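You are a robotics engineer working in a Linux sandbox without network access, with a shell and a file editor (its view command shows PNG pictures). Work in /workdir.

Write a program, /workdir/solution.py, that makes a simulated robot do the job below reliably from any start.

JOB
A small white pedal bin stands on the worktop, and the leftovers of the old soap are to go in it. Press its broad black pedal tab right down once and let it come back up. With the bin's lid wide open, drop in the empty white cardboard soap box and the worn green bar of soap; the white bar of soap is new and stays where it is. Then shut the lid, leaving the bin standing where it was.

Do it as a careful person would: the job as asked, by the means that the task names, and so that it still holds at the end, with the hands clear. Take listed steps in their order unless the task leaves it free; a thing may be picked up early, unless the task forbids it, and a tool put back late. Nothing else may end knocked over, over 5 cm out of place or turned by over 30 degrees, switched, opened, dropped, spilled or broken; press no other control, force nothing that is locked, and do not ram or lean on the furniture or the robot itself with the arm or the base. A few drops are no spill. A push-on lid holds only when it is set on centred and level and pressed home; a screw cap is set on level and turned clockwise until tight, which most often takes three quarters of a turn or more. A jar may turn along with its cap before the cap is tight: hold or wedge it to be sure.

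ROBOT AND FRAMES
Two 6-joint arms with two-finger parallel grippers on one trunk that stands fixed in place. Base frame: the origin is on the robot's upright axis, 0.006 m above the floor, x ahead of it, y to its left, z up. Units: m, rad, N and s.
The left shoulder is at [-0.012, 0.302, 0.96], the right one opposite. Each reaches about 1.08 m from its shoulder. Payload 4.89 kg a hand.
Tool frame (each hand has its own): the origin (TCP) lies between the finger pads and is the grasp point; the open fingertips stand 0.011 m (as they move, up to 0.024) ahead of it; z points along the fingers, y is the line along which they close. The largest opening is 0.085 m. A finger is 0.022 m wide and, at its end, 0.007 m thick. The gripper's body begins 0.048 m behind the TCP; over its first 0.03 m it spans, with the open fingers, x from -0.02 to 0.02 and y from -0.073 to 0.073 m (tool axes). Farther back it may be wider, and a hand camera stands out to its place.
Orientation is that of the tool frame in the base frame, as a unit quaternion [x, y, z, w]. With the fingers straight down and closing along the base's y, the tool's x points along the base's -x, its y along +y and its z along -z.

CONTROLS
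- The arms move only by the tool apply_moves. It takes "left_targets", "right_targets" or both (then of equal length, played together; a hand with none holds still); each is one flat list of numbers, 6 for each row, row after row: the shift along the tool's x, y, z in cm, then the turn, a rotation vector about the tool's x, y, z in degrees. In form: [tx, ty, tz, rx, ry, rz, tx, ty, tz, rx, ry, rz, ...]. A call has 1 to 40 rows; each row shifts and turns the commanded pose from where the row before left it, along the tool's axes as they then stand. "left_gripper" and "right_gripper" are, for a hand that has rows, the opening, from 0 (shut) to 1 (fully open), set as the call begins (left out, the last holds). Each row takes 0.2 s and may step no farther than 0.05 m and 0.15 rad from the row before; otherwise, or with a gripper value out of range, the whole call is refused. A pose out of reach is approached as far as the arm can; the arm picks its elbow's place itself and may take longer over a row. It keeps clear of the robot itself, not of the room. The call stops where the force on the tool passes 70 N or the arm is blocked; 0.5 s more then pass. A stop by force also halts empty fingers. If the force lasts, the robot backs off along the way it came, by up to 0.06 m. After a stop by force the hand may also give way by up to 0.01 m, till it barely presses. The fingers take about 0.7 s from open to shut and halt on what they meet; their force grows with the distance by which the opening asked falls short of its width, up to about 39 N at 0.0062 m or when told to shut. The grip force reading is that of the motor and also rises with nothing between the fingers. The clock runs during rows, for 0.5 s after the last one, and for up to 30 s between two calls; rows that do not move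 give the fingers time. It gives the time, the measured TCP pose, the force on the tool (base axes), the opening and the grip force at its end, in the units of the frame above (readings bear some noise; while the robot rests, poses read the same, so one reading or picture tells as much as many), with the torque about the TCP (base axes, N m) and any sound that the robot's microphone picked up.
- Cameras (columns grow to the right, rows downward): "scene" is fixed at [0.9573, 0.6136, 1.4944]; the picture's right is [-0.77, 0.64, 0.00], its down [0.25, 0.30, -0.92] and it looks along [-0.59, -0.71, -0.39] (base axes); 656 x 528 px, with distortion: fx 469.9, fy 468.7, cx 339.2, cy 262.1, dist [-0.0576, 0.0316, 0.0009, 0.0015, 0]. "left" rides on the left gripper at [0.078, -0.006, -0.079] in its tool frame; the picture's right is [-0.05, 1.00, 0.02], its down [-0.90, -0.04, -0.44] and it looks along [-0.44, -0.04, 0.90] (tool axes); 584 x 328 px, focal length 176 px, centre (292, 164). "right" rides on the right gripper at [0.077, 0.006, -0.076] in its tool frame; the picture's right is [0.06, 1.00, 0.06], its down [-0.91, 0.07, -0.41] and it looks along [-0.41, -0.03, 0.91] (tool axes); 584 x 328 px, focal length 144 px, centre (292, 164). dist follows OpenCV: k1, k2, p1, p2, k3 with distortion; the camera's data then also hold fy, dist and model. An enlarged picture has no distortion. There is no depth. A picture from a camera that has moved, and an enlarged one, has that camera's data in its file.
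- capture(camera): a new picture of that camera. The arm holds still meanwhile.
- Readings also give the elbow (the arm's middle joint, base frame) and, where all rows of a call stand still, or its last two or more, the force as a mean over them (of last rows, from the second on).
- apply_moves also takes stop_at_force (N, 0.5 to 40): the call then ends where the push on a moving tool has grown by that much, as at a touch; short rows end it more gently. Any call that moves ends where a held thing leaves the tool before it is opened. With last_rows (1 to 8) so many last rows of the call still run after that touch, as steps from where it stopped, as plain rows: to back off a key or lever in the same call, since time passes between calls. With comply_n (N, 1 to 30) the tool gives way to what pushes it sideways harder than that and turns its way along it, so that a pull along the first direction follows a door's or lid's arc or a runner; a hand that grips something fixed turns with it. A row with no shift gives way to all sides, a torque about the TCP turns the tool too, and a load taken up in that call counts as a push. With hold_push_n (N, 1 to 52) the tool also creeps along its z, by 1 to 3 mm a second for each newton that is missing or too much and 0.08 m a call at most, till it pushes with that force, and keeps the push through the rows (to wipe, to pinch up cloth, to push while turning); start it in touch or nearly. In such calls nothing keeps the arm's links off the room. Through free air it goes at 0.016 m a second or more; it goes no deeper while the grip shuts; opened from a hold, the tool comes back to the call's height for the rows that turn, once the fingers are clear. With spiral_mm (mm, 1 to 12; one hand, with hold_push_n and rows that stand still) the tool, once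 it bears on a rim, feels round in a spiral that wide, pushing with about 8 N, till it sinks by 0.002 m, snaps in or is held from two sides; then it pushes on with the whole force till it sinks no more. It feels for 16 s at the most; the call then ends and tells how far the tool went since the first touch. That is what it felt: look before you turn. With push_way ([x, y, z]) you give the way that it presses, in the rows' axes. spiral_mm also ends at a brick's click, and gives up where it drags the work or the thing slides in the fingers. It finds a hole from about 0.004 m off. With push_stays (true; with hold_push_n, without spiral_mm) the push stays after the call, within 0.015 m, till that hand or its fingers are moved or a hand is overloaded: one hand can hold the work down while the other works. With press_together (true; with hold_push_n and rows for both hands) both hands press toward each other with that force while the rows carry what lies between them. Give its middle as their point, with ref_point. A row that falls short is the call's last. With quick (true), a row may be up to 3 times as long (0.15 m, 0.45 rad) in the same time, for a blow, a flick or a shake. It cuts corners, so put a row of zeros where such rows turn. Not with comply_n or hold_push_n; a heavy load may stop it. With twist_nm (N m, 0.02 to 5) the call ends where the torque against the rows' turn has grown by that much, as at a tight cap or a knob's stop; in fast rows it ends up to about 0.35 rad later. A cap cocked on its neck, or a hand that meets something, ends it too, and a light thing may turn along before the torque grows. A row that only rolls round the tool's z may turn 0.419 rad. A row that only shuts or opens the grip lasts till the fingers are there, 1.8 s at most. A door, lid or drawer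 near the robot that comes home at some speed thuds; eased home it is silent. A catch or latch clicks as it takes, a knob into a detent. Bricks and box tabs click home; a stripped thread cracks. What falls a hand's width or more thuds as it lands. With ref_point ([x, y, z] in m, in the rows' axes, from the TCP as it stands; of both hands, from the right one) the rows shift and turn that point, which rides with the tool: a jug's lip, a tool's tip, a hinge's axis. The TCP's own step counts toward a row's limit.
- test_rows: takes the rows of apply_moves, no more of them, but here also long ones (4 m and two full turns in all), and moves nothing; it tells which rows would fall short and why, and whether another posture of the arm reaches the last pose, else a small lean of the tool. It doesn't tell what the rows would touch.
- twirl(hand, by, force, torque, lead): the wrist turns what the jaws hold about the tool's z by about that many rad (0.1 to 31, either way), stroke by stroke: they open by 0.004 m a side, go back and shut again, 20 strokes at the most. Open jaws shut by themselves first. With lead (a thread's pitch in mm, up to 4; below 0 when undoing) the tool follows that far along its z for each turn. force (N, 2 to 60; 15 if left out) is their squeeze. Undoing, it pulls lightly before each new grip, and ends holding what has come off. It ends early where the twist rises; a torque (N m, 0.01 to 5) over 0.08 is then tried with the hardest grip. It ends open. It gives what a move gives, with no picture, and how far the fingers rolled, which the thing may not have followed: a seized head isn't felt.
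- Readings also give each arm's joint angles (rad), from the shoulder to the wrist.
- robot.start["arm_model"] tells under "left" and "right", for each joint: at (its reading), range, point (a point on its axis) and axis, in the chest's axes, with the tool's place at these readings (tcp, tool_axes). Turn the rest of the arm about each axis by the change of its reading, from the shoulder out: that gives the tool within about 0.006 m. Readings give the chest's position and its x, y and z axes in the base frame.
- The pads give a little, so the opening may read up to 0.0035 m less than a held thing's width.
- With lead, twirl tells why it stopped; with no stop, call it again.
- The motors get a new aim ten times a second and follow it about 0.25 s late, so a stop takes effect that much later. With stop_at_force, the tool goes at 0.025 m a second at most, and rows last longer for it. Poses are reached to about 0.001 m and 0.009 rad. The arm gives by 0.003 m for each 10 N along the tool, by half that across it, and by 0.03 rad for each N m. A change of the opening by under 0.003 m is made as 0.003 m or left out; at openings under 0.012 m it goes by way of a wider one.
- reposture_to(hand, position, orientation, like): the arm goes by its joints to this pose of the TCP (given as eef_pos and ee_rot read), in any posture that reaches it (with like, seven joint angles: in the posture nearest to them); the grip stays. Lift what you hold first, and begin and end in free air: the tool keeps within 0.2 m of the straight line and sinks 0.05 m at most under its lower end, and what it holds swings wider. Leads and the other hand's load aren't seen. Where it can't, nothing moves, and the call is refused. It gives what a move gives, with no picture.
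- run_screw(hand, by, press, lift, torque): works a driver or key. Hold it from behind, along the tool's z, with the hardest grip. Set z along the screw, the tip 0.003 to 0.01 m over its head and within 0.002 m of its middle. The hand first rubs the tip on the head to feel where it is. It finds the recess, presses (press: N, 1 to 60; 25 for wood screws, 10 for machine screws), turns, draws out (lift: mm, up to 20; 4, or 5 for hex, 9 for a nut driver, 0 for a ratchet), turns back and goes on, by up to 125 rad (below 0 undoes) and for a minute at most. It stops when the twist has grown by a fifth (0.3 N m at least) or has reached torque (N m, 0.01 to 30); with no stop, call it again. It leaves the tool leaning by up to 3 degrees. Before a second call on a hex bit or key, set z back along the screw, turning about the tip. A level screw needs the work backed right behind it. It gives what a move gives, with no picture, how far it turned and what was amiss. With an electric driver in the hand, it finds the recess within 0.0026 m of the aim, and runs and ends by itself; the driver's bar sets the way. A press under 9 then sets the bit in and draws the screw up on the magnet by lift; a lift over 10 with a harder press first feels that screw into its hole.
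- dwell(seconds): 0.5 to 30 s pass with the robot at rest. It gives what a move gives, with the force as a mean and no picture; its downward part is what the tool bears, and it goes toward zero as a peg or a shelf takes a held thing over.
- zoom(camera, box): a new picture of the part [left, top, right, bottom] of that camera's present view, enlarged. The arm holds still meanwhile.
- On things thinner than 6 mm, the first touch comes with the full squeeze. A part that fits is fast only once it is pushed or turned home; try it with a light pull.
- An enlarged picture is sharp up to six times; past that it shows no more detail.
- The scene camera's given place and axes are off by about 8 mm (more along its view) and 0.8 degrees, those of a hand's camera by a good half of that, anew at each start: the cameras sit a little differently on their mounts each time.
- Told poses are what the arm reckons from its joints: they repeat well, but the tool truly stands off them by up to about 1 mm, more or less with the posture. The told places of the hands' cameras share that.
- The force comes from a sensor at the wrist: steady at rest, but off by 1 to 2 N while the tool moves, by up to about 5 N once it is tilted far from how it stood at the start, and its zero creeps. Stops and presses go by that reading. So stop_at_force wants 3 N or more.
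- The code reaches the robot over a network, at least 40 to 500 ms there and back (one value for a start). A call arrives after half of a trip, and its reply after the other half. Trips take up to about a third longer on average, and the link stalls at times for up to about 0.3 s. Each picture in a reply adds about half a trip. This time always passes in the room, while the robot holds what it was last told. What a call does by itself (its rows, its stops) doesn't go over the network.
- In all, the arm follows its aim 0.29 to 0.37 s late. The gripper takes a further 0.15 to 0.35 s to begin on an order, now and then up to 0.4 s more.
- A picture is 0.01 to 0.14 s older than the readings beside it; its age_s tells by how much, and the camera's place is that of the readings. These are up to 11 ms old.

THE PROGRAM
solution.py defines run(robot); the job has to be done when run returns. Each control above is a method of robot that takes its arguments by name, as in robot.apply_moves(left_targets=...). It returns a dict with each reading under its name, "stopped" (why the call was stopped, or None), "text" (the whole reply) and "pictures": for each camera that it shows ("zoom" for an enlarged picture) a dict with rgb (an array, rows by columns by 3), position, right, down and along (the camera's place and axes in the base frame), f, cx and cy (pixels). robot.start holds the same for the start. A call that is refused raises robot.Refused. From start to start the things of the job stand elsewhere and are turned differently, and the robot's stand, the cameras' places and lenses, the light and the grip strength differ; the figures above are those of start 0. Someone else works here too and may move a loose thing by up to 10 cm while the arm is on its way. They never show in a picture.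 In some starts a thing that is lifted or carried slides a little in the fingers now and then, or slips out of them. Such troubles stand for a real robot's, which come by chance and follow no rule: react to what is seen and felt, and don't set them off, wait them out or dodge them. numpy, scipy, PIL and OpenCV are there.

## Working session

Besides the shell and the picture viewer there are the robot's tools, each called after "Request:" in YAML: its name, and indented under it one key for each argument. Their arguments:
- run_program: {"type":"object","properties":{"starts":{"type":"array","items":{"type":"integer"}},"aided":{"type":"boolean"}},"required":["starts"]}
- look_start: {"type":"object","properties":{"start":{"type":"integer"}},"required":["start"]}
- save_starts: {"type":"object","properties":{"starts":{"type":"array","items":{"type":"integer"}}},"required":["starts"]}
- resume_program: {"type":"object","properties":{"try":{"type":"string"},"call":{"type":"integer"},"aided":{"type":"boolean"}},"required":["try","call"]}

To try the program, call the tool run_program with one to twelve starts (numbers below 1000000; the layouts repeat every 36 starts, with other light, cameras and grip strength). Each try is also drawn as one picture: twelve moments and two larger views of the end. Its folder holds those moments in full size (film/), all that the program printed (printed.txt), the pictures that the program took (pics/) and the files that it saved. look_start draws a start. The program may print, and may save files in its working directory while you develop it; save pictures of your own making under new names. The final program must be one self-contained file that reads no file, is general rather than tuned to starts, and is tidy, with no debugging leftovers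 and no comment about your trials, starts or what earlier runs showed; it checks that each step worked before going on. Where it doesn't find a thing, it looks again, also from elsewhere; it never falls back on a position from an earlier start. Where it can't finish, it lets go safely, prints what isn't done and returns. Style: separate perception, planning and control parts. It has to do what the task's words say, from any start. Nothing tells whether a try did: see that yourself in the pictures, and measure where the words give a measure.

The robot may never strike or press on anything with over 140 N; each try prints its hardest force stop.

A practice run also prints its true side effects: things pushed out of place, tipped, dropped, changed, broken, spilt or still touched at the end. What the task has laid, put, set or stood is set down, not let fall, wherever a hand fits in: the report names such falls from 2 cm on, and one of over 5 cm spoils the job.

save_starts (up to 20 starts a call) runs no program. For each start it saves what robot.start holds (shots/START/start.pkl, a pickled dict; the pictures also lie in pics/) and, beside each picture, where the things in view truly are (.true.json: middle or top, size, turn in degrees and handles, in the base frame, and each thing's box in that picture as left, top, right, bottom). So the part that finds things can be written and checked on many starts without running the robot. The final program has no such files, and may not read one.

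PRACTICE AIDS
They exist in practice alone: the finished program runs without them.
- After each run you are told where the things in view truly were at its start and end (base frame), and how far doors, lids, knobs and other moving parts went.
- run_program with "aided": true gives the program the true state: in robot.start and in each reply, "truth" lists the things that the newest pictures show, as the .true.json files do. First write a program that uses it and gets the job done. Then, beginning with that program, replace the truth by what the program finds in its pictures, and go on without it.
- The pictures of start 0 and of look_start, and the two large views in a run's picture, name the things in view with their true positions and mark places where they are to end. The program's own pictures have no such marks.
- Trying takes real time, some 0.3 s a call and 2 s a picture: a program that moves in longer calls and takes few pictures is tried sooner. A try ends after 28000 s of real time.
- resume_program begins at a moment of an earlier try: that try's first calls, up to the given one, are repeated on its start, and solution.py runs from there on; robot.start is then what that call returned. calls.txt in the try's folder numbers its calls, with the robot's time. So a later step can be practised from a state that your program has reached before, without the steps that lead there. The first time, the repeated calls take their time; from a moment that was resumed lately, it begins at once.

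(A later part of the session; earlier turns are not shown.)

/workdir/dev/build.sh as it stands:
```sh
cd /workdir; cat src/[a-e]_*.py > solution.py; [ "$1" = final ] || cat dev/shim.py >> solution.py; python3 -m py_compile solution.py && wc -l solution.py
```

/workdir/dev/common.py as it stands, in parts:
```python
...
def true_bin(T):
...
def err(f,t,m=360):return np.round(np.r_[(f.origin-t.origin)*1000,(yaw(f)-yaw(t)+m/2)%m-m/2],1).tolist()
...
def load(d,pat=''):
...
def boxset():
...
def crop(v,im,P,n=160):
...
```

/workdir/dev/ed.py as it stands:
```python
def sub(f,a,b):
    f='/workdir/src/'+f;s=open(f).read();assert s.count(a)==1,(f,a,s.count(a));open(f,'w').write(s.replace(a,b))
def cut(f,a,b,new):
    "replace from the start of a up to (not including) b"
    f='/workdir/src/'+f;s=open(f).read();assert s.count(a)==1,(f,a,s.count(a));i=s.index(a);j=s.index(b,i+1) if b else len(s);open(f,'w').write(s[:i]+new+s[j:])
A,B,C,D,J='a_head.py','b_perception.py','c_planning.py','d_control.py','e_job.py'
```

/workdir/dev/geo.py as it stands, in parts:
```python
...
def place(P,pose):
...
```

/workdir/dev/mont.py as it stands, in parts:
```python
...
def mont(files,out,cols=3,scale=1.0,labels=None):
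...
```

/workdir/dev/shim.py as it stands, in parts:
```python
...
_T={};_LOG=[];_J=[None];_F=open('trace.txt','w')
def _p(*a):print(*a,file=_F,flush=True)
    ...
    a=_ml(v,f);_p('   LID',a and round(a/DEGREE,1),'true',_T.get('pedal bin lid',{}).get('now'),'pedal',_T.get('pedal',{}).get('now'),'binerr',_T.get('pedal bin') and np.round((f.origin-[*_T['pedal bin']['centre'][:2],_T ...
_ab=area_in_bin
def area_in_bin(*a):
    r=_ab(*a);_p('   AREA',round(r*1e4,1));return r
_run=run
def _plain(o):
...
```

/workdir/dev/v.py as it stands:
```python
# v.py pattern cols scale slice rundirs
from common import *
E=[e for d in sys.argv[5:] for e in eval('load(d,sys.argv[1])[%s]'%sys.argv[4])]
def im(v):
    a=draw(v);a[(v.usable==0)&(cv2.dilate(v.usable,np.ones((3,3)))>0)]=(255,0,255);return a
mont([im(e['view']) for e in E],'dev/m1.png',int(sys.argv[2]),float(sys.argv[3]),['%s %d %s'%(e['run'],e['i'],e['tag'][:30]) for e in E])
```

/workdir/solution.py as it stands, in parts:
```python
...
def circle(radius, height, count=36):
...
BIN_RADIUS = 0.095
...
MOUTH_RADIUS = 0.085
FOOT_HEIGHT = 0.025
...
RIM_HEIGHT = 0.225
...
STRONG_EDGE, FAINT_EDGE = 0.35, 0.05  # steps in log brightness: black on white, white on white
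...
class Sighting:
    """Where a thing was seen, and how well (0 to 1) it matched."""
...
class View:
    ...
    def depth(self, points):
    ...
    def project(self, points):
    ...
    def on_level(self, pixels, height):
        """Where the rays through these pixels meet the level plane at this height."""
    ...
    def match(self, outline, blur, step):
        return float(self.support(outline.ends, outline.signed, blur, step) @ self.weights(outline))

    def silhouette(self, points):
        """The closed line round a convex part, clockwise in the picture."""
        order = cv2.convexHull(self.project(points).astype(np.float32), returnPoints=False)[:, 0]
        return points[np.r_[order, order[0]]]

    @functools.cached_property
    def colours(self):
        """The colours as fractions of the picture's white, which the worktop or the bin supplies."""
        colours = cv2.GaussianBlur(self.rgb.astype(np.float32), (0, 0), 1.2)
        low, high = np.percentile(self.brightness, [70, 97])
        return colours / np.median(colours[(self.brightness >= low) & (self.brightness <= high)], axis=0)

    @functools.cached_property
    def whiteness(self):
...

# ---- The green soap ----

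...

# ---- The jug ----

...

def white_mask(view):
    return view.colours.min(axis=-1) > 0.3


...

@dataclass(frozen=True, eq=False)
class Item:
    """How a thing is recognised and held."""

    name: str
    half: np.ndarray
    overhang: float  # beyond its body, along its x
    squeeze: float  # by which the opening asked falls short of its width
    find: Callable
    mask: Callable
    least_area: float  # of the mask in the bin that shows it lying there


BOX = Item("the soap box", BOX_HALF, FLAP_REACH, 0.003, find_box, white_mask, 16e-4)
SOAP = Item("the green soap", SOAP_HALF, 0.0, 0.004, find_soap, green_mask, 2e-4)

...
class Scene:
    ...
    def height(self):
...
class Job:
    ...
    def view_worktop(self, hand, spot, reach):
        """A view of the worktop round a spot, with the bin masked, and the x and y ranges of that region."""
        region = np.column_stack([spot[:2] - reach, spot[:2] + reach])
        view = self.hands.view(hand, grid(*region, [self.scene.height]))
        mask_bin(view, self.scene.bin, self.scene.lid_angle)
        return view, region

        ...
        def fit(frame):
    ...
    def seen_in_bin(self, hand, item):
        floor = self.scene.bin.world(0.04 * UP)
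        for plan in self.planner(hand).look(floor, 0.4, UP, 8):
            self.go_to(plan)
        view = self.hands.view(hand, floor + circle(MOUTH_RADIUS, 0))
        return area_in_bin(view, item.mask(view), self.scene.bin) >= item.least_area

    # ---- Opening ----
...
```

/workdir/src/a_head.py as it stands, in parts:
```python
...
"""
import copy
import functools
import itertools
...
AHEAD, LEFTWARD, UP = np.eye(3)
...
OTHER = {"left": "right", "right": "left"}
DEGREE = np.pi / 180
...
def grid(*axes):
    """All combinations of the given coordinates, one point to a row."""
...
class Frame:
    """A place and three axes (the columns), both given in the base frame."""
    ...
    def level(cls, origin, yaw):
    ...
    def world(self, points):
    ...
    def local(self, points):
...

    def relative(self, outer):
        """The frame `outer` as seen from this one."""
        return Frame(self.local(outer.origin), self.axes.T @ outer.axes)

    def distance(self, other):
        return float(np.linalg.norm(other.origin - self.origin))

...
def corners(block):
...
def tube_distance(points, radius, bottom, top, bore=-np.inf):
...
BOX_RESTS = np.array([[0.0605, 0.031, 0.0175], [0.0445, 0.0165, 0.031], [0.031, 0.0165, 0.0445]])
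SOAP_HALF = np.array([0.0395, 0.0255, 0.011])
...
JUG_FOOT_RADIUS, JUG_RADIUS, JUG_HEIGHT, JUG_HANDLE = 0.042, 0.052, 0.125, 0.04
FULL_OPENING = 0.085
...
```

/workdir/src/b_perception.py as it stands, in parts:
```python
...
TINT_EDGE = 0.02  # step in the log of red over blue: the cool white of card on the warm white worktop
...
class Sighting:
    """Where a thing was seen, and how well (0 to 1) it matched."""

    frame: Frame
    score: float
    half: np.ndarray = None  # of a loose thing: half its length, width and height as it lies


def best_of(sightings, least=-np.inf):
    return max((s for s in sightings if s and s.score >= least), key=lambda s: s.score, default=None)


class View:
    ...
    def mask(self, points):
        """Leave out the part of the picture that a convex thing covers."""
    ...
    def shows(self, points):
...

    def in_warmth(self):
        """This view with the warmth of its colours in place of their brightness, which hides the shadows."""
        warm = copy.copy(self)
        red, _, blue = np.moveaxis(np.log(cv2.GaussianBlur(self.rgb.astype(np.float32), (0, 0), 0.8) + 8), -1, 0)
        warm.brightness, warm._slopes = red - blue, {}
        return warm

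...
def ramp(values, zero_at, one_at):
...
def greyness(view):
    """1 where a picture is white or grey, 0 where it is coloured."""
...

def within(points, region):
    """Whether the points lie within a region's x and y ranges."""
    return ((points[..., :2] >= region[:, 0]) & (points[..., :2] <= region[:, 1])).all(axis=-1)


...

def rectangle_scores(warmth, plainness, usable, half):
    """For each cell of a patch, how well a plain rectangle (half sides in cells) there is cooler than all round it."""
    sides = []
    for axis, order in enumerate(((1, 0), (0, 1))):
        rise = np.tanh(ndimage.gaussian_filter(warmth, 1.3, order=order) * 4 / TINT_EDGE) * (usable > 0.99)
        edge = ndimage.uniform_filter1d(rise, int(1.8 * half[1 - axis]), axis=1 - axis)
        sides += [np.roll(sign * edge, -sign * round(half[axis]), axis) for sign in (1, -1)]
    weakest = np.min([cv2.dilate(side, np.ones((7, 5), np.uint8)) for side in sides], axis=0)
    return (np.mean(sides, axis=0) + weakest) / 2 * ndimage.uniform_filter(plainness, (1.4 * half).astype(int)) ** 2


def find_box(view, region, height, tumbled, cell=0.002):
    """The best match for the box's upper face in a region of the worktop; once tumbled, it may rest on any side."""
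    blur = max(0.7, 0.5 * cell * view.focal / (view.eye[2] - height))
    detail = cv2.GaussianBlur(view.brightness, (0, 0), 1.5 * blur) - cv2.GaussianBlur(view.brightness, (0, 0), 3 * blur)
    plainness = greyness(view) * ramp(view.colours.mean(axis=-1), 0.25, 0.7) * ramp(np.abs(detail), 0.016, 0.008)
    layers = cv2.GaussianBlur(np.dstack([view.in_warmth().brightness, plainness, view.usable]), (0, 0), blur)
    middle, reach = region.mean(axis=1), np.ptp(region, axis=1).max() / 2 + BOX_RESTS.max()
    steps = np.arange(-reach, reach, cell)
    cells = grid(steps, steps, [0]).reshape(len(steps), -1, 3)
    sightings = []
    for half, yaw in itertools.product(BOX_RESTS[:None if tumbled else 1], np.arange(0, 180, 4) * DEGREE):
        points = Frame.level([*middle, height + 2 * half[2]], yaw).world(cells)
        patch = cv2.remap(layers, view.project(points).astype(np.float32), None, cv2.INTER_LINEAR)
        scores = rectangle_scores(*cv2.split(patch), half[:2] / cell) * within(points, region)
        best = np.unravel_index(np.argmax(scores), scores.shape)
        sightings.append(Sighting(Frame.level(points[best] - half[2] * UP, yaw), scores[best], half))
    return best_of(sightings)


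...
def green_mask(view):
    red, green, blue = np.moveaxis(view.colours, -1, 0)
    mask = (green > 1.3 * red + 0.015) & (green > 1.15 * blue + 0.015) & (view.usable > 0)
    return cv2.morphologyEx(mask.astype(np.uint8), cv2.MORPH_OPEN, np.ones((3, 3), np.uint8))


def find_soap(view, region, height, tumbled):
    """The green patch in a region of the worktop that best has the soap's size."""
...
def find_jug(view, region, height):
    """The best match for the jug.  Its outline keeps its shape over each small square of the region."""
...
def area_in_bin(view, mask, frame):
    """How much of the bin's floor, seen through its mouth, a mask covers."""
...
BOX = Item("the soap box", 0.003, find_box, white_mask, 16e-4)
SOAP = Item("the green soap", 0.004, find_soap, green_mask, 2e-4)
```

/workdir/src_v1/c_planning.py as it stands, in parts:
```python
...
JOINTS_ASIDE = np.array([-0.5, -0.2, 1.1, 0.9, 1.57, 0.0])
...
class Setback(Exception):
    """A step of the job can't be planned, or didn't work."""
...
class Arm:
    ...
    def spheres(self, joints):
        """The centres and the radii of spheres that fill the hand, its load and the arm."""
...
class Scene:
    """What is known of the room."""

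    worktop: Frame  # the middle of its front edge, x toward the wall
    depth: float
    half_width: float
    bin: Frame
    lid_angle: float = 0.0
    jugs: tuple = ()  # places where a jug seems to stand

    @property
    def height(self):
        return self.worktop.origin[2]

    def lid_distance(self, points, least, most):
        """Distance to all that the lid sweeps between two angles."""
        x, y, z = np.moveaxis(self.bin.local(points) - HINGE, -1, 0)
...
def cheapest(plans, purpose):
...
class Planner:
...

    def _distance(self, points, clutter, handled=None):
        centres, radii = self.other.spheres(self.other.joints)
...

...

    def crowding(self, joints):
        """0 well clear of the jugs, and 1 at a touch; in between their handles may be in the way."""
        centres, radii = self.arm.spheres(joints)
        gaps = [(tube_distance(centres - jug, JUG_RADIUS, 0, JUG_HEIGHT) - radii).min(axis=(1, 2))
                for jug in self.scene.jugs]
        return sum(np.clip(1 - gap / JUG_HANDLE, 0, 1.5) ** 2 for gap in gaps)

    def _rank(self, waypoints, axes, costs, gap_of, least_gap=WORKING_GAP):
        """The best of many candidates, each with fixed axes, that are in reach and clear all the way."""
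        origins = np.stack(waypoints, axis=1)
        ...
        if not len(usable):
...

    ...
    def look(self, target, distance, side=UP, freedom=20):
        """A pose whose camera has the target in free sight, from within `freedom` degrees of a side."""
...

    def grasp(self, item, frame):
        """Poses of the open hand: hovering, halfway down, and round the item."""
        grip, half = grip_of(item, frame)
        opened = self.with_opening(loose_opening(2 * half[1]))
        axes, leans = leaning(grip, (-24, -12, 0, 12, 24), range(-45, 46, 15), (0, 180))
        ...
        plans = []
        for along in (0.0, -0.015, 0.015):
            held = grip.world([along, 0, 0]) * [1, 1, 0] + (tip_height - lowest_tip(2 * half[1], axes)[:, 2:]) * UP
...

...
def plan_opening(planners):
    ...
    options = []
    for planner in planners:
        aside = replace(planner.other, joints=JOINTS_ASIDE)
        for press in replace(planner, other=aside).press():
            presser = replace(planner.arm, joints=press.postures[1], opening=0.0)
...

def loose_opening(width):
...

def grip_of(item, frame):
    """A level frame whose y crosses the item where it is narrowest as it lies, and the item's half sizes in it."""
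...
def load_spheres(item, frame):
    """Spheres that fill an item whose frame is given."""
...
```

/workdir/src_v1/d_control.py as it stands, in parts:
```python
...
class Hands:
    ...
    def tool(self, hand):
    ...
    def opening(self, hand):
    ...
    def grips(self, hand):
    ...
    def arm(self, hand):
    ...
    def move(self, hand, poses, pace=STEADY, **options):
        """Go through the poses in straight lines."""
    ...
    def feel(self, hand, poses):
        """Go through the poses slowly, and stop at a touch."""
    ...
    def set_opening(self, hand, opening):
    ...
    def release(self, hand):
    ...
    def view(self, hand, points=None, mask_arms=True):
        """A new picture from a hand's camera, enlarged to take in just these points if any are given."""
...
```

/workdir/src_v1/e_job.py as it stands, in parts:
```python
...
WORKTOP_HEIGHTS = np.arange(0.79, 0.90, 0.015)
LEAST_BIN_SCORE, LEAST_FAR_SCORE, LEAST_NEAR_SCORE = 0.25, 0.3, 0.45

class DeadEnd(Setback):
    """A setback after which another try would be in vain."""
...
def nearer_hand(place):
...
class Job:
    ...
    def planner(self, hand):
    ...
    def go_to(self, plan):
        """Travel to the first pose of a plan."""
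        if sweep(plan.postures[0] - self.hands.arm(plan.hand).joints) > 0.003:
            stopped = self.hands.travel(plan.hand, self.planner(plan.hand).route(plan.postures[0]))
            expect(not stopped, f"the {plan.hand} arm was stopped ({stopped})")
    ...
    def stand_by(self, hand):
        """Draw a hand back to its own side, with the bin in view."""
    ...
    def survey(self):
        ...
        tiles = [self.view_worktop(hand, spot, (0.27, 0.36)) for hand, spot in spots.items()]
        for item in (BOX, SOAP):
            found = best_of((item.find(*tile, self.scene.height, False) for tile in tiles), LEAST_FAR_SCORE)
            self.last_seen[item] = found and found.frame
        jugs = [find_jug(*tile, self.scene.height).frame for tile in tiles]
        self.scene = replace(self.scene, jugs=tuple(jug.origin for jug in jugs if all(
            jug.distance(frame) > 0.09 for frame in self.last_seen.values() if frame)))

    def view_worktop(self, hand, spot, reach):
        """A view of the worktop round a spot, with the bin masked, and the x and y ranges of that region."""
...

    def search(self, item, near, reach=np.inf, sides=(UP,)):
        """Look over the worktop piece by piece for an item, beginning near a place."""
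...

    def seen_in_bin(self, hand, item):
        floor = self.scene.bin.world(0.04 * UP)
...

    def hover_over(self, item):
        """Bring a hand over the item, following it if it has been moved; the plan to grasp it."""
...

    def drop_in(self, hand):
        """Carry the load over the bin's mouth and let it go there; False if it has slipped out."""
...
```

```bash
cd /workdir/dev; python3 - <<'E'
from ed import *
sub(B,'''    for half, yaw in itertools.product(BOX_RESTS[:None if tumbled else 1], np.arange(0, 180, 4) * DEGREE):''',
'''    rests = zip(BOX_RESTS, (1.0, 0.8, 0.75) if tumbled else (1.0,))
    for (half, likelihood), yaw in itertools.product(rests, np.arange(0, 180, 3) * DEGREE):''')
sub(B,"yaw), scores[best], half))","yaw), likelihood * scores[best], half))")
sub(B,'''as it lies

''','''as it lies

    def agrees_with(self, other):
        """Whether a loose thing, whose two ends look alike, lies the same in both."""
        return self.frame.distance(other.frame) < 0.02 and abs(self.frame.axes[:, 0] @ other.frame.axes[:, 1]) < 0.2

''')
sub(C,'''    def grasp(self, item, frame):
        """Poses of the open hand: hovering, halfway down, and round the item."""
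        grip, half = grip_of(item, frame)
''','''    def grasp(self, thing):
        """Poses of the open hand: hovering, halfway down, and round a thing that was sighted."""
        grip, half = thing.frame, thing.half
''')
cut(C,"def grip_of(",None,'''def load_spheres(thing, tool):
    """Spheres that fill a thing that was sighted, in the frame of the tool that takes it."""
    radius = thing.half.min()
    x, y, z = thing.half - radius * np.array([0.7, 0.7, 1.0])
    centres = tool.local(thing.frame.world(np.unique(grid((-x, 0, x), (-y, y), (-z, z)), axis=0)))
    return np.column_stack([centres, np.full(len(centres), radius)])


''')
sub(C,"    jugs: tuple = ()  # places where a jug seems to stand\n","    jug: Frame = None\n")
cut(C,"    def crowding(","    def _rank",'''    def crowding(self, joints):
        """0 well clear of the jug, and 1 at a touch; in between, its handle may be in the way."""
        if self.scene.jug is None:
            return 0.0
        centres, radii = self.arm.spheres(joints)
        gaps = tube_distance(self.scene.jug.local(centres), JUG_RADIUS, 0, JUG_HEIGHT) - radii
        return np.clip(1 - gaps.min(axis=(1, 2)) / JUG_HANDLE, 0, 1.5) ** 2

''')
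sub(C,"for along in (0.0, -0.015, 0.015):","for along in (0.0, -0.012, 0.012):")
cut(A,"    def relative(","    def distance","")
sub(J,"LEAST_BIN_SCORE, LEAST_FAR_SCORE, LEAST_NEAR_SCORE = 0.25, 0.3, 0.45","LEAST_BIN_SCORE, LEAST_ITEM_SCORE, LEAST_SHADED_SCORE = 0.3, 0.55, 0.3")
cut(J,"        for item in (BOX, SOAP):","    def view_worktop",'''        for item in (BOX, SOAP):
            self.last_seen[item] = best_of((item.find(*tile, self.scene.height, False) for tile in tiles), LEAST_ITEM_SCORE)
        box, jugs = self.last_seen[BOX], [find_jug(*tile, self.scene.height) for tile in tiles]
        jug = best_of((jug for jug in jugs if not box or jug.frame.distance(box.frame) > 0.09), LEAST_SHADED_SCORE)
        self.scene = replace(self.scene, jug=jug and jug.frame)

''')
cut(J,"    def search(","    def seen_in_bin",'''    def sight(self, hand, item, spot, reach, least=LEAST_ITEM_SCORE):
        """The item, if a hand's present view shows it near a spot."""
        return best_of([item.find(*self.view_worktop(hand, spot, reach), self.scene.height, item in self.fallen)], least)

    def look_for(self, hand, item, spot, distance, side=UP):
        """Go to look at the worktop round a spot; the item, if it is there."""
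        self.stand_by(OTHER[hand])
        self.hands.set_opening(hand, FULL_OPENING)
        for plan in self.planner(hand).look(spot, distance, side):
            self.go_to(plan)
        return self.sight(hand, item, spot, distance / 2)

    def search(self, item, near, reach=np.inf, sides=(UP,)):
        """Look over the worktop piece by piece for an item, beginning at a place."""
        spots = self.scene.worktop.world(grid((0.13, 0.38), (-0.54, -0.27, 0.0, 0.27, 0.54), [0]))
        spots = np.vstack([[*near[:2], self.scene.height], spots])
        distances = np.hypot(*(spots - near)[:, :2].T)
        for side, spot in itertools.product(sides, spots[np.argsort(distances)][np.sort(distances) < reach]):
            if found := self.look_for(nearer_hand(spot), item, spot, 0.46, side):
                return found
        return None

''')
cut(J,"    def hover_over(","    def drop_in",'''    def hand_for(self, thing):
        """The hand on the thing's side of the bin, unless only the other one can take it."""
        hand = nearer_hand(thing.frame.origin - self.scene.bin.origin)
        able = [each for each in (hand, OTHER[hand]) if self.planner(each).alone().grasp(thing)]
        return (able or [hand])[0]

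    def hover_over(self, item):
        """Bring a hand over the item, following it if it has been moved; the plan to grasp it."""
        near, checked = self.scene.bin.origin, None
        for _ in range(6):
            guess = self.last_seen[item] or self.search(item, near, sides=(UP, UP - 0.7 * AHEAD))
            if not guess:
                raise DeadEnd(f"{item.name} is nowhere to be seen")
            hand, near = self.hand_for(guess), guess.frame.origin
            thing = self.last_seen[item] = self.look_for(hand, item, near, 0.36)
            if not thing or thing.frame.distance(guess.frame) > 0.04:
                continue
            grasp = cheapest(self.planner(hand).grasp(thing), f"grasp {item.name}")
            self.hands.set_opening(hand, loose_opening(2 * thing.half[1]))
            self.go_to(grasp)
            under_hand = self.sight(hand, item, thing.frame.origin, 0.12, LEAST_SHADED_SCORE)
            if any(other and thing.agrees_with(other) for other in (under_hand, checked)):
                return grasp
            checked = thing
        raise Setback(f"{item.name} can't be made out from close by")

    def pick_up(self, item):
        grasp = self.hover_over(item)
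        hand, thing = grasp.hand, self.last_seen[item]
        hover, halfway, held = grasp.poses
        width = 2 * thing.half[1]
        self.hands.feel(hand, [halfway, held])
        if self.hands.tool(hand).distance(held) < 0.005:
            self.hands.set_opening(hand, width - item.squeeze)
        if not (self.hands.grips(hand) and self.hands.opening(hand) < width + 0.005):
            self.hands.release(hand)
            self.hands.move(hand, [hover])
            raise Setback(f"the fingers didn't close on {item.name}")
        self.hands.loads[hand] = load_spheres(thing, self.hands.tool(hand))
        return grasp

''')
sub(C,'''    def _distance(self''','''    def alone(self):
        """This planner as it would be with the other arm out of the way."""
        return replace(self, other=replace(self.other, joints=JOINTS_ASIDE))

    def _distance(self''')
sub(C,'''        aside = replace(planner.other, joints=JOINTS_ASIDE)
        for press in replace(planner, other=aside).press():''','''        for press in planner.alone().press():''')
sub(J,"> 0.003:\n            stopped","> 0.006:\n            stopped")
E
cat >> shim.py <<'E'
_sg=Job.sight
def _sight(self,hand,item,spot,reach,least=LEAST_ITEM_SCORE):
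    s=_sg(self,hand,item,spot,reach,-9);t=_T.get('empty soap box' if item is BOX else 'bar of soap')
    _p('   SIGHT',item.name,s and ('%.2f'%s.score,s.frame.origin.round(3).tolist(),round(np.arctan2(*s.frame.axes[1::-1,0])/DEGREE),float(s.half[2])),'true',t and (t['centre'],t['yaw']%180,t['tilt']));return best_of([s],least)
Job.sight=_sight
E
cd ..; bash dev/build.sh
```

```text
1543 solution.py
```

Request:
run_program:
  starts: [13,1,4,2,14,5]
  aided: true

```text
start 13: the program ran to its end; ended at 290 s after 114 calls; force stops 0; side effects: none; picture: runs/011_start13/film.png
truly, at the start (base frame, m): pedal middle [0.784, 0.001, 0.869], turned to -0.0 degrees (shut 0.0, open 6.0); pedal bin lid middle [0.673, 0.045, 1.073], turned to -0.0 degrees (shut 0.0, open 94.0); empty soap box middle [0.467, 0.133, 0.854], turned 90.0 degrees; pedal bin middle [0.672, 0.046, 0.943], turned 68.0 degrees; bar of soap middle [0.421, -0.126, 0.841], turned 36.0 degrees
truly, at the end (base frame, m): pedal middle [0.784, 0.001, 0.869], turned to -0.0 degrees (shut 0.0, open 6.0); pedal bin lid middle [0.673, 0.045, 1.073], turned to -0.0 degrees (shut 0.0, open 94.0); empty soap box middle [0.642, 0.044, 0.878], turned 95.0 degrees; pedal bin middle [0.672, 0.046, 0.943], turned 68.0 degrees; bar of soap middle [0.71, 0.041, 0.865], turned 55.0 degrees; left wall cabinet door middle [0.944, 0.132, 1.65], turned to 0.0 degrees (shut 0.0, open 108.0); right wall cabinet door middle [0.949, -0.217, 1.65], turned to 0.0 degrees (shut 0.0, open 108.0)
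truly, parts that move: pedal turns from 0 (shut) to 6 (open) degrees: -0 at the start, -0 to 6.5 on the way, -0 at the end; pedal bin lid turns from 0 (shut) to 94 (open) degrees: -0 at the start, -0 to 94 on the way, -0 at the end; left wash counter cupboard door turns from 0 (shut) to 94 (open) degrees: 0 at the start, 0 to 0 on the way, 0 at the end; top left wash counter drawer slides from 0 (shut) to 605 (open) mm: 0 at the start, 0 to 0 on the way, 0 at the end; right wall cabinet door turns from 0 (shut) to 108 (open) degrees: 0 at the start, 0 to 0 on the way, 0 at the end; conditioner bottle flip lid turns from 0 (shut) to 150 (open) degrees: -0 at the start, -0 to -0 on the way, -0 at the end; spray bottle trigger turns from 0 (shut) to 20 (open) degrees: -0 at the start, -0 to -0 on the way, -0 at the end; right wash counter cupboard door turns from 0 (shut) to 94 (open) degrees: 0 at the start, 0 to 0 on the way, 0 at the end
The soap box and the green soap are in the bin, and its lid is shut.
cpu 21 pics 35

start 1: the program ran to its end; ended at 205 s after 78 calls; force stops 0; side effects: none; picture: runs/011_start1/film.png
truly, at the start (base frame, m): pedal middle [0.352, -0.072, 0.876], turned to -0.0 degrees (shut 0.0, open 6.0); pedal bin lid middle [0.469, -0.09, 1.08], turned to -0.0 degrees (shut 0.0, open 94.0); empty soap box middle [0.42, 0.259, 0.86], turned 82.0 degrees; pedal bin middle [0.471, -0.09, 0.949], turned -99.0 degrees; bar of soap middle [0.374, -0.485, 0.848], turned 59.0 degrees
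truly, at the end (base frame, m): pedal middle [0.352, -0.072, 0.876], turned to -0.0 degrees (shut 0.0, open 6.0); pedal bin lid middle [0.469, -0.09, 1.08], turned to -0.0 degrees (shut 0.0, open 94.0); empty soap box middle [0.474, -0.073, 0.884], turned 14.0 degrees; pedal bin middle [0.471, -0.09, 0.949], turned -99.0 degrees; bar of soap middle [0.459, -0.143, 0.872], turned -10.0 degrees
truly, parts that move: pedal turns from 0 (shut) to 6 (open) degrees: -0 at the start, -0 to 6.5 on the way, -0 at the end; pedal bin lid turns from 0 (shut) to 94 (open) degrees: -0 at the start, -0 to 94 on the way, -0 at the end; right wash counter cupboard door turns from 0 (shut) to 94 (open) degrees: 0 at the start, 0 to 0 on the way, 0 at the end; top left wash counter drawer slides from 0 (shut) to 605 (open) mm: 0 at the start, 0 to 0 on the way, 0 at the end; left wash counter cupboard door turns from 0 (shut) to 94 (open) degrees: 0 at the start, 0 to 0 on the way, 0 at the end; second left wash counter drawer slides from 0 (shut) to 605 (open) mm: 0 at the start, 0 to 0 on the way, 0 at the end; top right wash counter drawer slides from 0 (shut) to 605 (open) mm: 0 at the start, 0 to 0 on the way, 0 at the end; second right wash counter drawer slides from 0 (shut) to 605 (open) mm: -0 at the start, -0 to -0 on the way, -0 at the end
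The soap box and the green soap are in the bin, and its lid is shut.
cpu 21 pics 22

start 4: the program ran to its end; ended at 213 s after 80 calls; force stops 0; side effects: none; picture: runs/011_start4/film.png
truly, at the start (base frame, m): pedal middle [0.553, 0.031, 0.888], turned to -0.0 degrees (shut 0.0, open 6.0); pedal bin lid middle [0.665, 0.07, 1.092], turned to -0.0 degrees (shut 0.0, open 94.0); empty soap box middle [0.551, 0.536, 0.872], turned -114.0 degrees; pedal bin middle [0.666, 0.07, 0.961], turned -71.0 degrees; bar of soap middle [0.55, -0.194, 0.86], turned 178.0 degrees
truly, at the end (base frame, m): pedal middle [0.553, 0.031, 0.888], turned to -0.0 degrees (shut 0.0, open 6.0); pedal bin lid middle [0.665, 0.07, 1.092], turned to -0.0 degrees (shut 0.0, open 94.0); empty soap box middle [0.67, 0.045, 0.896], turned -176.0 degrees; pedal bin middle [0.666, 0.07, 0.961], turned -71.0 degrees; bar of soap middle [0.683, 0.111, 0.884], turned 173.0 degrees
truly, parts that move: pedal turns from 0 (shut) to 6 (open) degrees: -0 at the start, -0 to 6.5 on the way, -0 at the end; pedal bin lid turns from 0 (shut) to 94 (open) degrees: -0 at the start, -0 to 94 on the way, -0 at the end; right wash counter cupboard door turns from 0 (shut) to 94 (open) degrees: 0 at the start, 0 to 0 on the way, 0 at the end; top left wash counter drawer slides from 0 (shut) to 605 (open) mm: 0 at the start, 0 to 0 on the way, 0 at the end; second left wash counter drawer slides from 0 (shut) to 605 (open) mm: 0 at the start, 0 to 0 on the way, 0 at the end; third left wash counter drawer slides from 0 (shut) to 605 (open) mm: 0 at the start, 0 to 0 on the way, 0 at the end; top right wash counter drawer slides from 0 (shut) to 605 (open) mm: 0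 at the start, 0 to 0 on the way, 0 at the end; left wall cabinet door turns from 0 (shut) to 108 (open) degrees: 0 at the start, 0 to 0 on the way, 0 at the end
The soap box and the green soap are in the bin, and its lid is shut.
cpu 18 pics 22

start 2: the program ran to its end; ended at 247 s after 81 calls; force stops 0; side effects: none; picture: runs/011_start2/film.png
truly, at the start (base frame, m): pedal middle [0.506, -0.055, 0.875], turned to -0.0 degrees (shut 0.0, open 6.0); pedal bin lid middle [0.581, 0.037, 1.079], turned to -0.0 degrees (shut 0.0, open 94.0); empty soap box middle [0.515, 0.264, 0.86], turned -141.0 degrees; pedal bin middle [0.582, 0.038, 0.949], turned -39.0 degrees; bar of soap middle [0.593, -0.447, 0.847], turned -14.0 degrees
truly, at the end (base frame, m): pedal middle [0.507, -0.055, 0.875], turned to -0.0 degrees (shut 0.0, open 6.0); pedal bin lid middle [0.581, 0.037, 1.079], turned to -0.0 degrees (shut 0.0, open 94.0); empty soap box middle [0.565, 0.044, 0.884], turned -178.0 degrees; pedal bin middle [0.582, 0.038, 0.949], turned -39.0 degrees; bar of soap middle [0.563, 0.064, 0.905], turned -3.0 degrees
truly, parts that move: pedal turns from 0 (shut) to 6 (open) degrees: -0 at the start, -0 to 6.5 on the way, -0 at the end; pedal bin lid turns from 0 (shut) to 94 (open) degrees: -0 at the start, -0 to 94 on the way, -0 at the end; right wash counter cupboard door turns from 0 (shut) to 94 (open) degrees: 0 at the start, 0 to 0 on the way, 0 at the end; top left wash counter drawer slides from 0 (shut) to 605 (open) mm: 0 at the start, 0 to 0 on the way, 0 at the end; left wash counter cupboard door turns from 0 (shut) to 94 (open) degrees: 0 at the start, 0 to 0 on the way, 0 at the end; second left wash counter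 drawer slides from 0 (shut) to 605 (open) mm: 0 at the start, 0 to 0 on the way, 0 at the end; top right wash counter drawer slides from 0 (shut) to 605 (open) mm: 0 at the start, 0 to 0 on the way, 0 at the end; second right wash counter drawer slides from 0 (shut) to 605 (open) mm: -0 at the start, -0 to -0 on the way, -0 at the end
The soap box and the green soap are in the bin, and its lid is shut.
cpu 20 pics 22

start 14: the program ran to its end; ended at 220 s after 85 calls; force stops 0; side effects: none; picture: runs/011_start14/film.png
truly, at the start (base frame, m): pedal middle [0.755, 0.061, 0.871], turned to -0.0 degrees (shut 0.0, open 6.0); pedal bin lid middle [0.643, 0.021, 1.075], turned to -0.0 degrees (shut 0.0, open 94.0); empty soap box middle [0.481, 0.291, 0.855], turned -31.0 degrees; pedal bin middle [0.642, 0.02, 0.944], turned 110.0 degrees; bar of soap middle [0.481, -0.469, 0.843], turned -72.0 degrees
truly, at the end (base frame, m): pedal middle [0.755, 0.061, 0.871], turned to -0.0 degrees (shut 0.0, open 6.0); pedal bin lid middle [0.643, 0.021, 1.075], turned to -0.0 degrees (shut 0.0, open 94.0); empty soap box middle [0.625, 0.029, 0.879], turned -92.0 degrees; pedal bin middle [0.642, 0.02, 0.944], turned 110.0 degrees; bar of soap middle [0.612, 0.056, 0.9], turned -25.0 degrees; left wall cabinet door middle [0.941, 0.208, 1.651], turned to 0.0 degrees (shut 0.0, open 108.0)
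truly, parts that move: pedal turns from 0 (shut) to 6 (open) degrees: -0 at the start, -0 to 6.5 on the way, -0 at the end; pedal bin lid turns from 0 (shut) to 94 (open) degrees: -0 at the start, -0 to 94 on the way, -0 at the end; top left wash counter drawer slides from 0 (shut) to 605 (open) mm: 0 at the start, 0 to 0 on the way, 0 at the end; second left wash counter drawer slides from 0 (shut) to 605 (open) mm: 0 at the start, 0 to 0 on the way, 0 at the end; left wash counter cupboard door turns from 0 (shut) to 94 (open) degrees: 0 at the start, 0 to 0 on the way, 0 at the end; top right wash counter drawer slides from 0 (shut) to 605 (open) mm: 0 at the start, 0 to 0 on the way, 0 at the end; second right wash counter drawer slides from 0 (shut) to 605 (open) mm: -0 at the start, -0 to -0 on the way, -0 at the end; left wall cabinet door turns from 0 (shut) to 108 (open) degrees: 0 at the start, 0 to 0 on the way, 0 at the end
The soap box and the green soap are in the bin, and its lid is shut.
cpu 17 pics 24

start 5: the program ran to its end; ended at 232 s after 90 calls; force stops 0; side effects: none; picture: runs/011_start5/film.png
truly, at the start (base frame, m): pedal middle [0.603, 0.135, 0.879], turned to -0.0 degrees (shut 0.0, open 6.0); pedal bin lid middle [0.689, 0.053, 1.083], turned to -0.0 degrees (shut 0.0, open 94.0); empty soap box middle [0.458, 0.378, 0.863], turned -154.0 degrees; pedal bin middle [0.69, 0.052, 0.952], turned -134.0 degrees; bar of soap middle [0.438, -0.118, 0.851], turned 50.0 degrees
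truly, at the end (base frame, m): pedal middle [0.603, 0.135, 0.879], turned to -0.0 degrees (shut 0.0, open 6.0); pedal bin lid middle [0.689, 0.053, 1.083], turned to -0.0 degrees (shut 0.0, open 94.0); empty soap box middle [0.667, 0.054, 0.891], turned -180.0 degrees; pedal bin middle [0.69, 0.052, 0.952], turned -134.0 degrees; bar of soap middle [0.75, 0.051, 0.884], turned 90.0 degrees
truly, parts that move: pedal turns from 0 (shut) to 6 (open) degrees: -0 at the start, -0 to 6.5 on the way, -0 at the end; pedal bin lid turns from 0 (shut) to 94 (open) degrees: -0 at the start, -0 to 94 on the way, -0 at the end; top left wash counter drawer slides from 0 (shut) to 605 (open) mm: 0 at the start, 0 to 0 on the way, 0 at the end; left wash counter cupboard door turns from 0 (shut) to 94 (open) degrees: 0 at the start, 0 to 0 on the way, 0 at the end; second left wash counter drawer slides from 0 (shut) to 605 (open) mm: 0 at the start, 0 to 0 on the way, 0 at the end; right wash counter cupboard door turns from 0 (shut) to 94 (open) degrees: 0 at the start, 0 to 0 on the way, 0 at the end; soap pump slides from 0 (shut) to 13 (open) mm: -0 at the start, -0 to -0 on the way, -0 at the end; right wall cabinet door turns from 0 (shut) to 108 (open) degrees: 0 at the start, 0 to 0 on the way, 0 at the end
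The soap box and the green soap are in the bin, and its lid is shut.
cpu 18 pics 26
```

```bash
cd /workdir; cat > dev/tr.sh <<'E'
for d in "$@"; do echo "== $d"; grep -E "SIGHT|AREA|LID|stopped|left the" $d/trace.txt | sed 's/binerr.*//; s/the soap box/box/; s/the green soap/soap/; s/, /,/g; s/  */ /g; s/the force on the tool changed by as much.*/TOUCH/' | cut -c1-170 | awk '/LID|AREA/{printf "%s;",$0;next}{print}'; echo; done
E
bash dev/tr.sh runs/011_start{13,14,5,2}; python3 dev/v.py 'seen_in' 6 0.37 : runs/011_*
```

```text
== runs/011_start13
 LID 65.5 true 68.2 pedal 6.5 ; LID 95.5 true 94.0 pedal -0.0 ; SIGHT box ('0.93',[0.462,0.132,0.848],90,0.0175) true ([0.467,0.133,0.854],90.0,0)
 SIGHT box ('0.87',[0.465,0.132,0.848],90,0.0175) true ([0.467,0.133,0.854],90.0,0)
 AREA 386.6; SIGHT soap ('-0.42',[0.419,-0.109,0.842],29,0.011) true ([0.421,-0.126,0.841],36.0,0)
 SIGHT soap ('-0.55',[0.425,-0.142,0.842],33,0.011) true ([0.421,-0.126,0.841],36.0,0)
 SIGHT soap ('-0.42',[0.418,-0.108,0.842],28,0.011) true ([0.421,-0.126,0.841],36.0,0)
 SIGHT soap ('0.20',[0.419,-0.115,0.842],41,0.011) true ([0.421,-0.126,0.841],36.0,0)
 SIGHT soap None true ([0.421,-0.126,0.841],36.0,0)
 SIGHT soap None true ([0.421,-0.126,0.841],36.0,0)
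 SIGHT soap None true ([0.421,-0.126,0.841],36.0,0)
 SIGHT soap None true ([0.421,-0.126,0.841],36.0,0)
 SIGHT soap None true ([0.421,-0.126,0.841],36.0,0)
 SIGHT soap None true ([0.421,-0.126,0.841],36.0,0)
 SIGHT soap None true ([0.421,-0.126,0.841],36.0,0)
 SIGHT soap ('-0.67',[0.744,0.455,0.842],-3,0.011) true ([0.421,-0.126,0.841],36.0,0)
 SIGHT soap ('0.85',[0.421,-0.124,0.842],36,0.011) true ([0.421,-0.126,0.841],36.0,0)
 SIGHT soap ('0.83',[0.416,-0.124,0.842],43,0.011) true ([0.421,-0.126,0.841],36.0,0)
 SIGHT soap ('0.89',[0.42,-0.123,0.842],44,0.011) true ([0.421,-0.126,0.841],36.0,0)
 AREA 18.3; LID -3.0 true -0.0 pedal -0.0 ;
== runs/011_start14
 LID 71.5 true 68.2 pedal 6.5 ; LID 94.5 true 94.0 pedal -0.0 ; SIGHT box ('0.96',[0.482,0.291,0.849],150,0.0175) true ([0.481,0.291,0.855],149.0,0)
 SIGHT box ('0.60',[0.482,0.29,0.849],147,0.0175) true ([0.481,0.291,0.855],149.0,0)
 AREA 377.0; SIGHT soap ('0.83',[0.484,-0.469,0.842],-72,0.011) true ([0.481,-0.469,0.843],108.0,0)
 SIGHT soap ('-0.79',[0.459,-0.468,0.842],-73,0.011) true ([0.481,-0.469,0.843],108.0,0)
 SIGHT soap ('0.82',[0.483,-0.47,0.842],-72,0.011) true ([0.481,-0.469,0.843],108.0,0)
 SIGHT soap ('-0.80',[0.459,-0.467,0.842],-73,0.011) true ([0.481,-0.469,0.843],108.0,0)
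 AREA 10.7; LID -1.0 true -0.0 pedal -0.0 ;
== runs/011_start5
 LID 69.0 true 68.2 pedal 6.5 ; LID 95.0 true 94.0 pedal -0.0 ; SIGHT box ('0.76',[0.454,0.375,0.858],27,0.0175) true ([0.458,0.378,0.863],26.0,0)
 SIGHT box ('0.84',[0.459,0.379,0.858],27,0.0175) true ([0.458,0.378,0.863],26.0,0)
 AREA 332.5; SIGHT soap ('-0.74',[0.416,-0.142,0.852],-34,0.011) true ([0.438,-0.118,0.851],50.0,0)
 SIGHT soap None true ([0.438,-0.118,0.851],50.0,0)
 SIGHT soap None true ([0.438,-0.118,0.851],50.0,0)
 SIGHT soap ('0.89',[0.436,-0.114,0.852],49,0.011) true ([0.438,-0.118,0.851],50.0,0)
 SIGHT soap ('0.89',[0.435,-0.116,0.852],49,0.011) true ([0.438,-0.118,0.851],50.0,0)
 SIGHT soap ('0.86',[0.436,-0.116,0.852],49,0.011) true ([0.438,-0.118,0.851],50.0,0)
 AREA 18.7; LID -2.0 true -0.0 pedal -0.0 ;
== runs/011_start2
 LID 68.5 true 68.2 pedal 6.5 ; LID 94.0 true 94.0 pedal -0.0 ; SIGHT box ('0.71',[0.515,0.266,0.855],42,0.0175) true ([0.515,0.264,0.86],39.0,0)
 SIGHT box ('0.77',[0.514,0.267,0.855],39,0.0175) true ([0.515,0.264,0.86],39.0,0)
 AREA 382.2; SIGHT soap ('0.87',[0.596,-0.445,0.849],-4,0.011) true ([0.593,-0.447,0.847],166.0,0)
 SIGHT soap ('0.96',[0.593,-0.448,0.849],-9,0.011) true ([0.593,-0.447,0.847],166.0,0)
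 AREA 15.1; LID -3.0 true -0.0 pedal -0.0 ;
```

View /workdir/dev/m1.png

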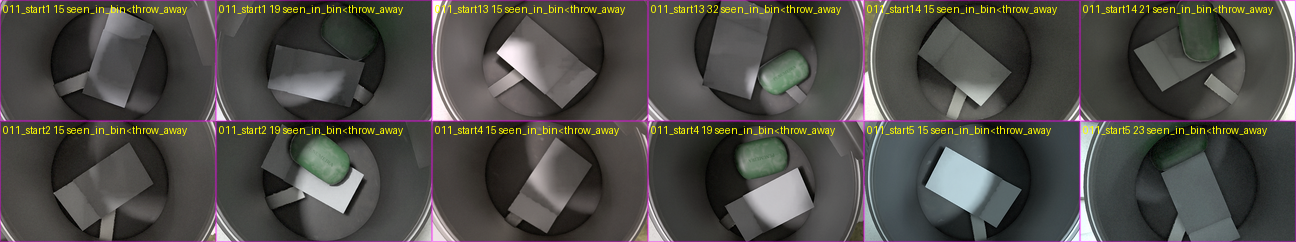

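```bash
cd /workdir; python3 dev/boxset.py; cat >> dev/common.py <<'E'
def true_soap(T):
    t=T['bar of soap'];return Frame.level(t['centre'],t['yaw']*DEGREE)
SOAPP=corners(np.array([-SOAP_HALF,SOAP_HALF]))
E
cat > dev/t12.py <<'E'
from common import *
L=[]
for e in boxset():
    v=e['view'];t=true_soap(e['truth'])
    if v.shows(t.world(SOAPP)).mean()>.6 and t.origin[2]-e['z']<.02 and t.distance(true_bin(e['truth']))>.1:
        s=find_soap(v,np.c_[t.origin[:2]-.1,t.origin[:2]+.1],e['z'],False);L.append((s.score if s else -2,e['name'],v,t))
L.sort(key=lambda x:x[0]);L=L[:12];ims=[];lab=[]
for k in range(3):
  for s,n,v,t in L:
    r,g,b=np.moveaxis(v.colours,-1,0)
    im=[v.rgb,np.dstack([green_mask(v)*255]*3),np.dstack([np.clip((g-(r+b)/2)*1000+30,0,255).astype('u1')]*3)][k];ims.append(crop(v,im,t.world(SOAPP),108)[0]);lab.append(n[:9] if k==0 else '%.2f'%s if k==1 else '')
mont(ims,'dev/m1.png',12,1,lab)
E
python3 dev/t12.py
```

```text
176
```

View /workdir/dev/m1.png

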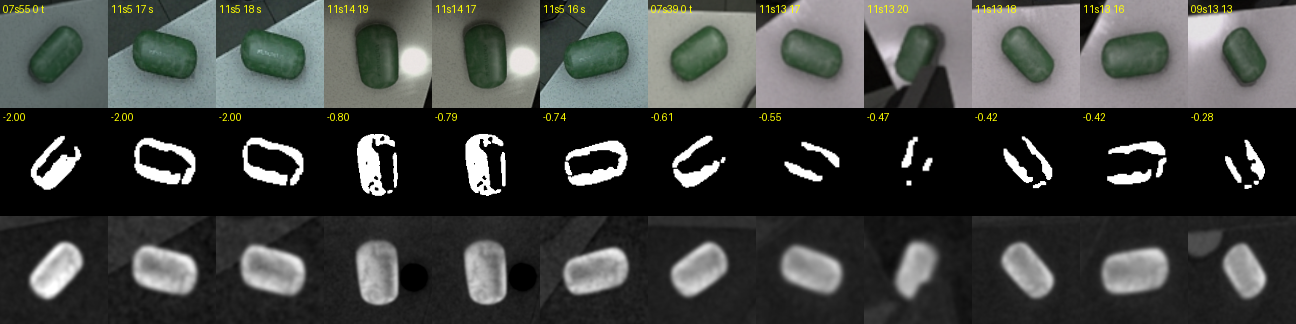

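```bash
cd /workdir/dev; python3 - <<'E'
from ed import *
sub(B,"(green > 1.3 * red + 0.015) & (green > 1.15 * blue + 0.015) & (view.usable > 0)","(green > red + 0.055) & (green > blue + 0.04) & (view.usable > 0)")
E
cat > t13.py <<'E'
from common import *
L=[];F=[]
for e in boxset():
    v=e['view'];t=true_soap(e['truth']);sh=v.shows(t.world(SOAPP)).mean()
    if sh>.9 and t.origin[2]-e['z']<.02 and t.distance(true_bin(e['truth']))>.1:
        s=find_soap(v,np.c_[t.origin[:2]-.1,t.origin[:2]+.1],e['z'],False);L.append((round(s.score,2),*err(s.frame,t,180)) if s else (-2,0,0,0,0))
    if sh>0:v.mask(t.world(SOAPP*1.3))
    s=find_soap(v,e['region'],e['z'],False)
    if s:F.append((round(s.score,2),e['name']))
L=np.array(L);print(len(L),np.sort(L[:,0])[:12],'rms',np.sqrt((L[:,1:]**2).mean(0)).round(1),'max',np.abs(L[:,1:]).max(0));print([(float(a),b) for a,b in sorted(F)[-5:]])
ims=[]
for d in sorted(glob.glob('runs/01[1-9]*'))[:6]:
    for e in load(d,'seen_in')[:2]:
        v=e['view'];b=e['scene'].bin;print('%.0f'%(1e4*area_in_bin(v,green_mask(v),b)),end=' ')
        t=cv2.GaussianBlur(v.in_warmth().brightness,(0,0),2);ims.append(np.dstack([np.clip((np.median(t)-t)*1500+100,0,255).astype('u1')]*3))
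mont(ims[::2],'dev/m1.png',6,.37,['']*99)
E
cd ..; python3 dev/t13.py
```

```text
60 [0.88 0.9  0.9  0.9  0.9  0.9  0.9  0.91 0.92 0.92 0.92 0.93] rms [2.3 4.  1.2 1.1] max [ 5.  13.2  4.8  3.6]
[(-0.27, '05s7 0 tile_l'), (-0.27, '08s7 26 search'), (-0.27, '08s7 48 search'), (-0.27, '08s7 59 search'), (-0.24, '08s7 37 search')]
0 91 0 57 0 48 0 43 0 37 0 41 
```

View /workdir/dev/m1.png

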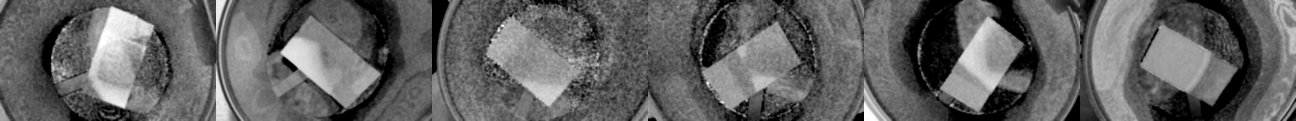

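```bash
cd /workdir/dev; python3 - <<'E'
from ed import *
cut(B,"    def in_warmth(self):","    @functools.cached_property","")
sub(A,"import copy\n","")
cut(B,"def rectangle_scores(","# ---- The green soap",'''CELL = 0.002  # of a picture that is redrawn on a level plane


def rectangle_scores(shade, plainness, usable, half):
    """For each cell, how well a plain rectangle there (half sides in cells) has the shade rise beyond every side."""
    sides = []
    for axis, order in enumerate(((1, 0), (0, 1))):
        rise = np.tanh(4 * ndimage.gaussian_filter(shade, 1.3, order=order)) * (usable > 0.99)
        edge = ndimage.uniform_filter1d(rise, int(1.8 * half[1 - axis]), axis=1 - axis)
        sides += [np.roll(sign * edge, -sign * round(half[axis]), axis) for sign in (1, -1)]
    weakest = np.min([cv2.dilate(side, np.ones((7, 5), np.uint8)) for side in sides], axis=0)
    return (np.mean(sides, axis=0) + weakest) / 2 * ndimage.uniform_filter(plainness, (1.4 * half).astype(int)) ** 2


def cell_blur(view, height):
    return max(0.7, 0.5 * CELL * view.focal / (view.eye[2] - height))


def find_block(view, shade, plainness, region, height, half):
    """The best match for the upper face of a block that rests at this height."""
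    layers = cv2.GaussianBlur(np.dstack([shade, plainness, view.usable]), (0, 0), cell_blur(view, height))
    reach = np.ptp(region, axis=1).max() / 2 + half.max()
    steps = np.arange(-reach, reach, CELL)
    cells = grid(steps, steps, [0]).reshape(len(steps), -1, 3)
    sightings = []
    for yaw in np.arange(0, 180, 3) * DEGREE:
        points = Frame.level([*region.mean(axis=1), height + 2 * half[2]], yaw).world(cells)
        patch = cv2.remap(layers, view.project(points).astype(np.float32), None, cv2.INTER_LINEAR)
        scores = rectangle_scores(*cv2.split(patch), half[:2] / CELL) * within(points, region)
        best = np.unravel_index(np.argmax(scores), scores.shape)
        sightings.append(Sighting(Frame.level(points[best] - half[2] * UP, yaw), scores[best], half))
    return best_of(sightings)


def find_box(view, region, height, tumbled):
    """Find the box by its cooler white, which shadows don't hide.  Once tumbled, it may rest on any side."""
    red, _, blue = np.moveaxis(np.log(view.colours + 0.05), -1, 0)
    fine, coarse = (cv2.GaussianBlur(view.brightness, (0, 0), scale * cell_blur(view, height)) for scale in (1.5, 3))
    plainness = greyness(view) * ramp(view.colours.mean(axis=-1), 0.25, 0.7) * ramp(np.abs(fine - coarse), 0.016, 0.008)
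    fits = [find_block(view, (red - blue) / TINT_EDGE, plainness, region, height, half)
            for half in BOX_RESTS[:None if tumbled else 1]]
    return best_of([fits[0]] + [replace(fit, score=0.8 * fit.score) for fit in fits[1:]])


def box_in_bin(view, frame):
    """Whether the box shows light against the bin's dark floor."""
    floor = frame.world(FOOT_HEIGHT * UP)
    shade = -view.brightness / (STRONG_EDGE / 2)
    return find_block(view, shade, view.usable, region_round(floor, 0.05), floor[2], BOX_RESTS[0]).score > 0.4


''')
sub(B,"def within(",'''def region_round(spot, reach):
    """A region is an x range and a y range."""
    return np.column_stack([spot[:2] - reach, spot[:2] + reach])


def within(''')
sub(B,'''    """Whether the points lie within a region's x and y ranges."""\n''',"")
cut(B,"def white_mask(","@dataclass(frozen=True, eq=False)","")
sub(B,"# ---- The jug ----",'''def soap_in_bin(view, frame):
    """Whether enough green shows through the bin's mouth."""
    at_rim = frame.local(view.on_level(np.argwhere(green_mask(view))[:, ::-1], frame.origin[2] + RIM_HEIGHT))
    count = np.count_nonzero(np.hypot(at_rim[:, 0], at_rim[:, 1]) < MOUTH_RADIUS - 0.012)
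    return count * (view.depth(frame.world(FOOT_HEIGHT * UP)) / view.focal) ** 2 > 5e-4


# ---- The jug ----''')
sub(B,'''    mask: Callable
    least_area: float  # of the mask in the bin that shows it lying there
''','''    in_bin: Callable
''')
sub(B,"white_mask, 16e-4","box_in_bin");sub(B,"green_mask, 2e-4","soap_in_bin")
sub(J,"np.column_stack([spot[:2] - reach, spot[:2] + reach])","region_round(spot, reach)")
sub(J,'''        view = self.hands.view(hand, floor + circle(MOUTH_RADIUS, 0))
        return area_in_bin(view, item.mask(view), self.scene.bin) >= item.least_area
''','''        return item.in_bin(self.hands.view(hand, floor + circle(BIN_RADIUS + 0.005, 0)), self.scene.bin)
''')
s=open('shim.py').read()
i=s.index('_ab=area_in_bin');j=s.index('_run=run')
s=s[:i]+'''_sb=Job.seen_in_bin
def _seen(self,hand,item):
    r=_sb(self,hand,item);_p('   AREA',r);return r
Job.seen_in_bin=_seen
'''+s[j:]
open('shim.py','w').write(s)
E
cd ..; bash dev/build.sh; cat >> solution.py <<'E'
_ol=Job.open_lid
def _o(self):_ol(self);self.stand_by('right');self.hands.set_opening('left',.085);self.seen_in_bin('left',BOX)
Job.open_lid=_o
E
```

```text
1553 solution.py
```

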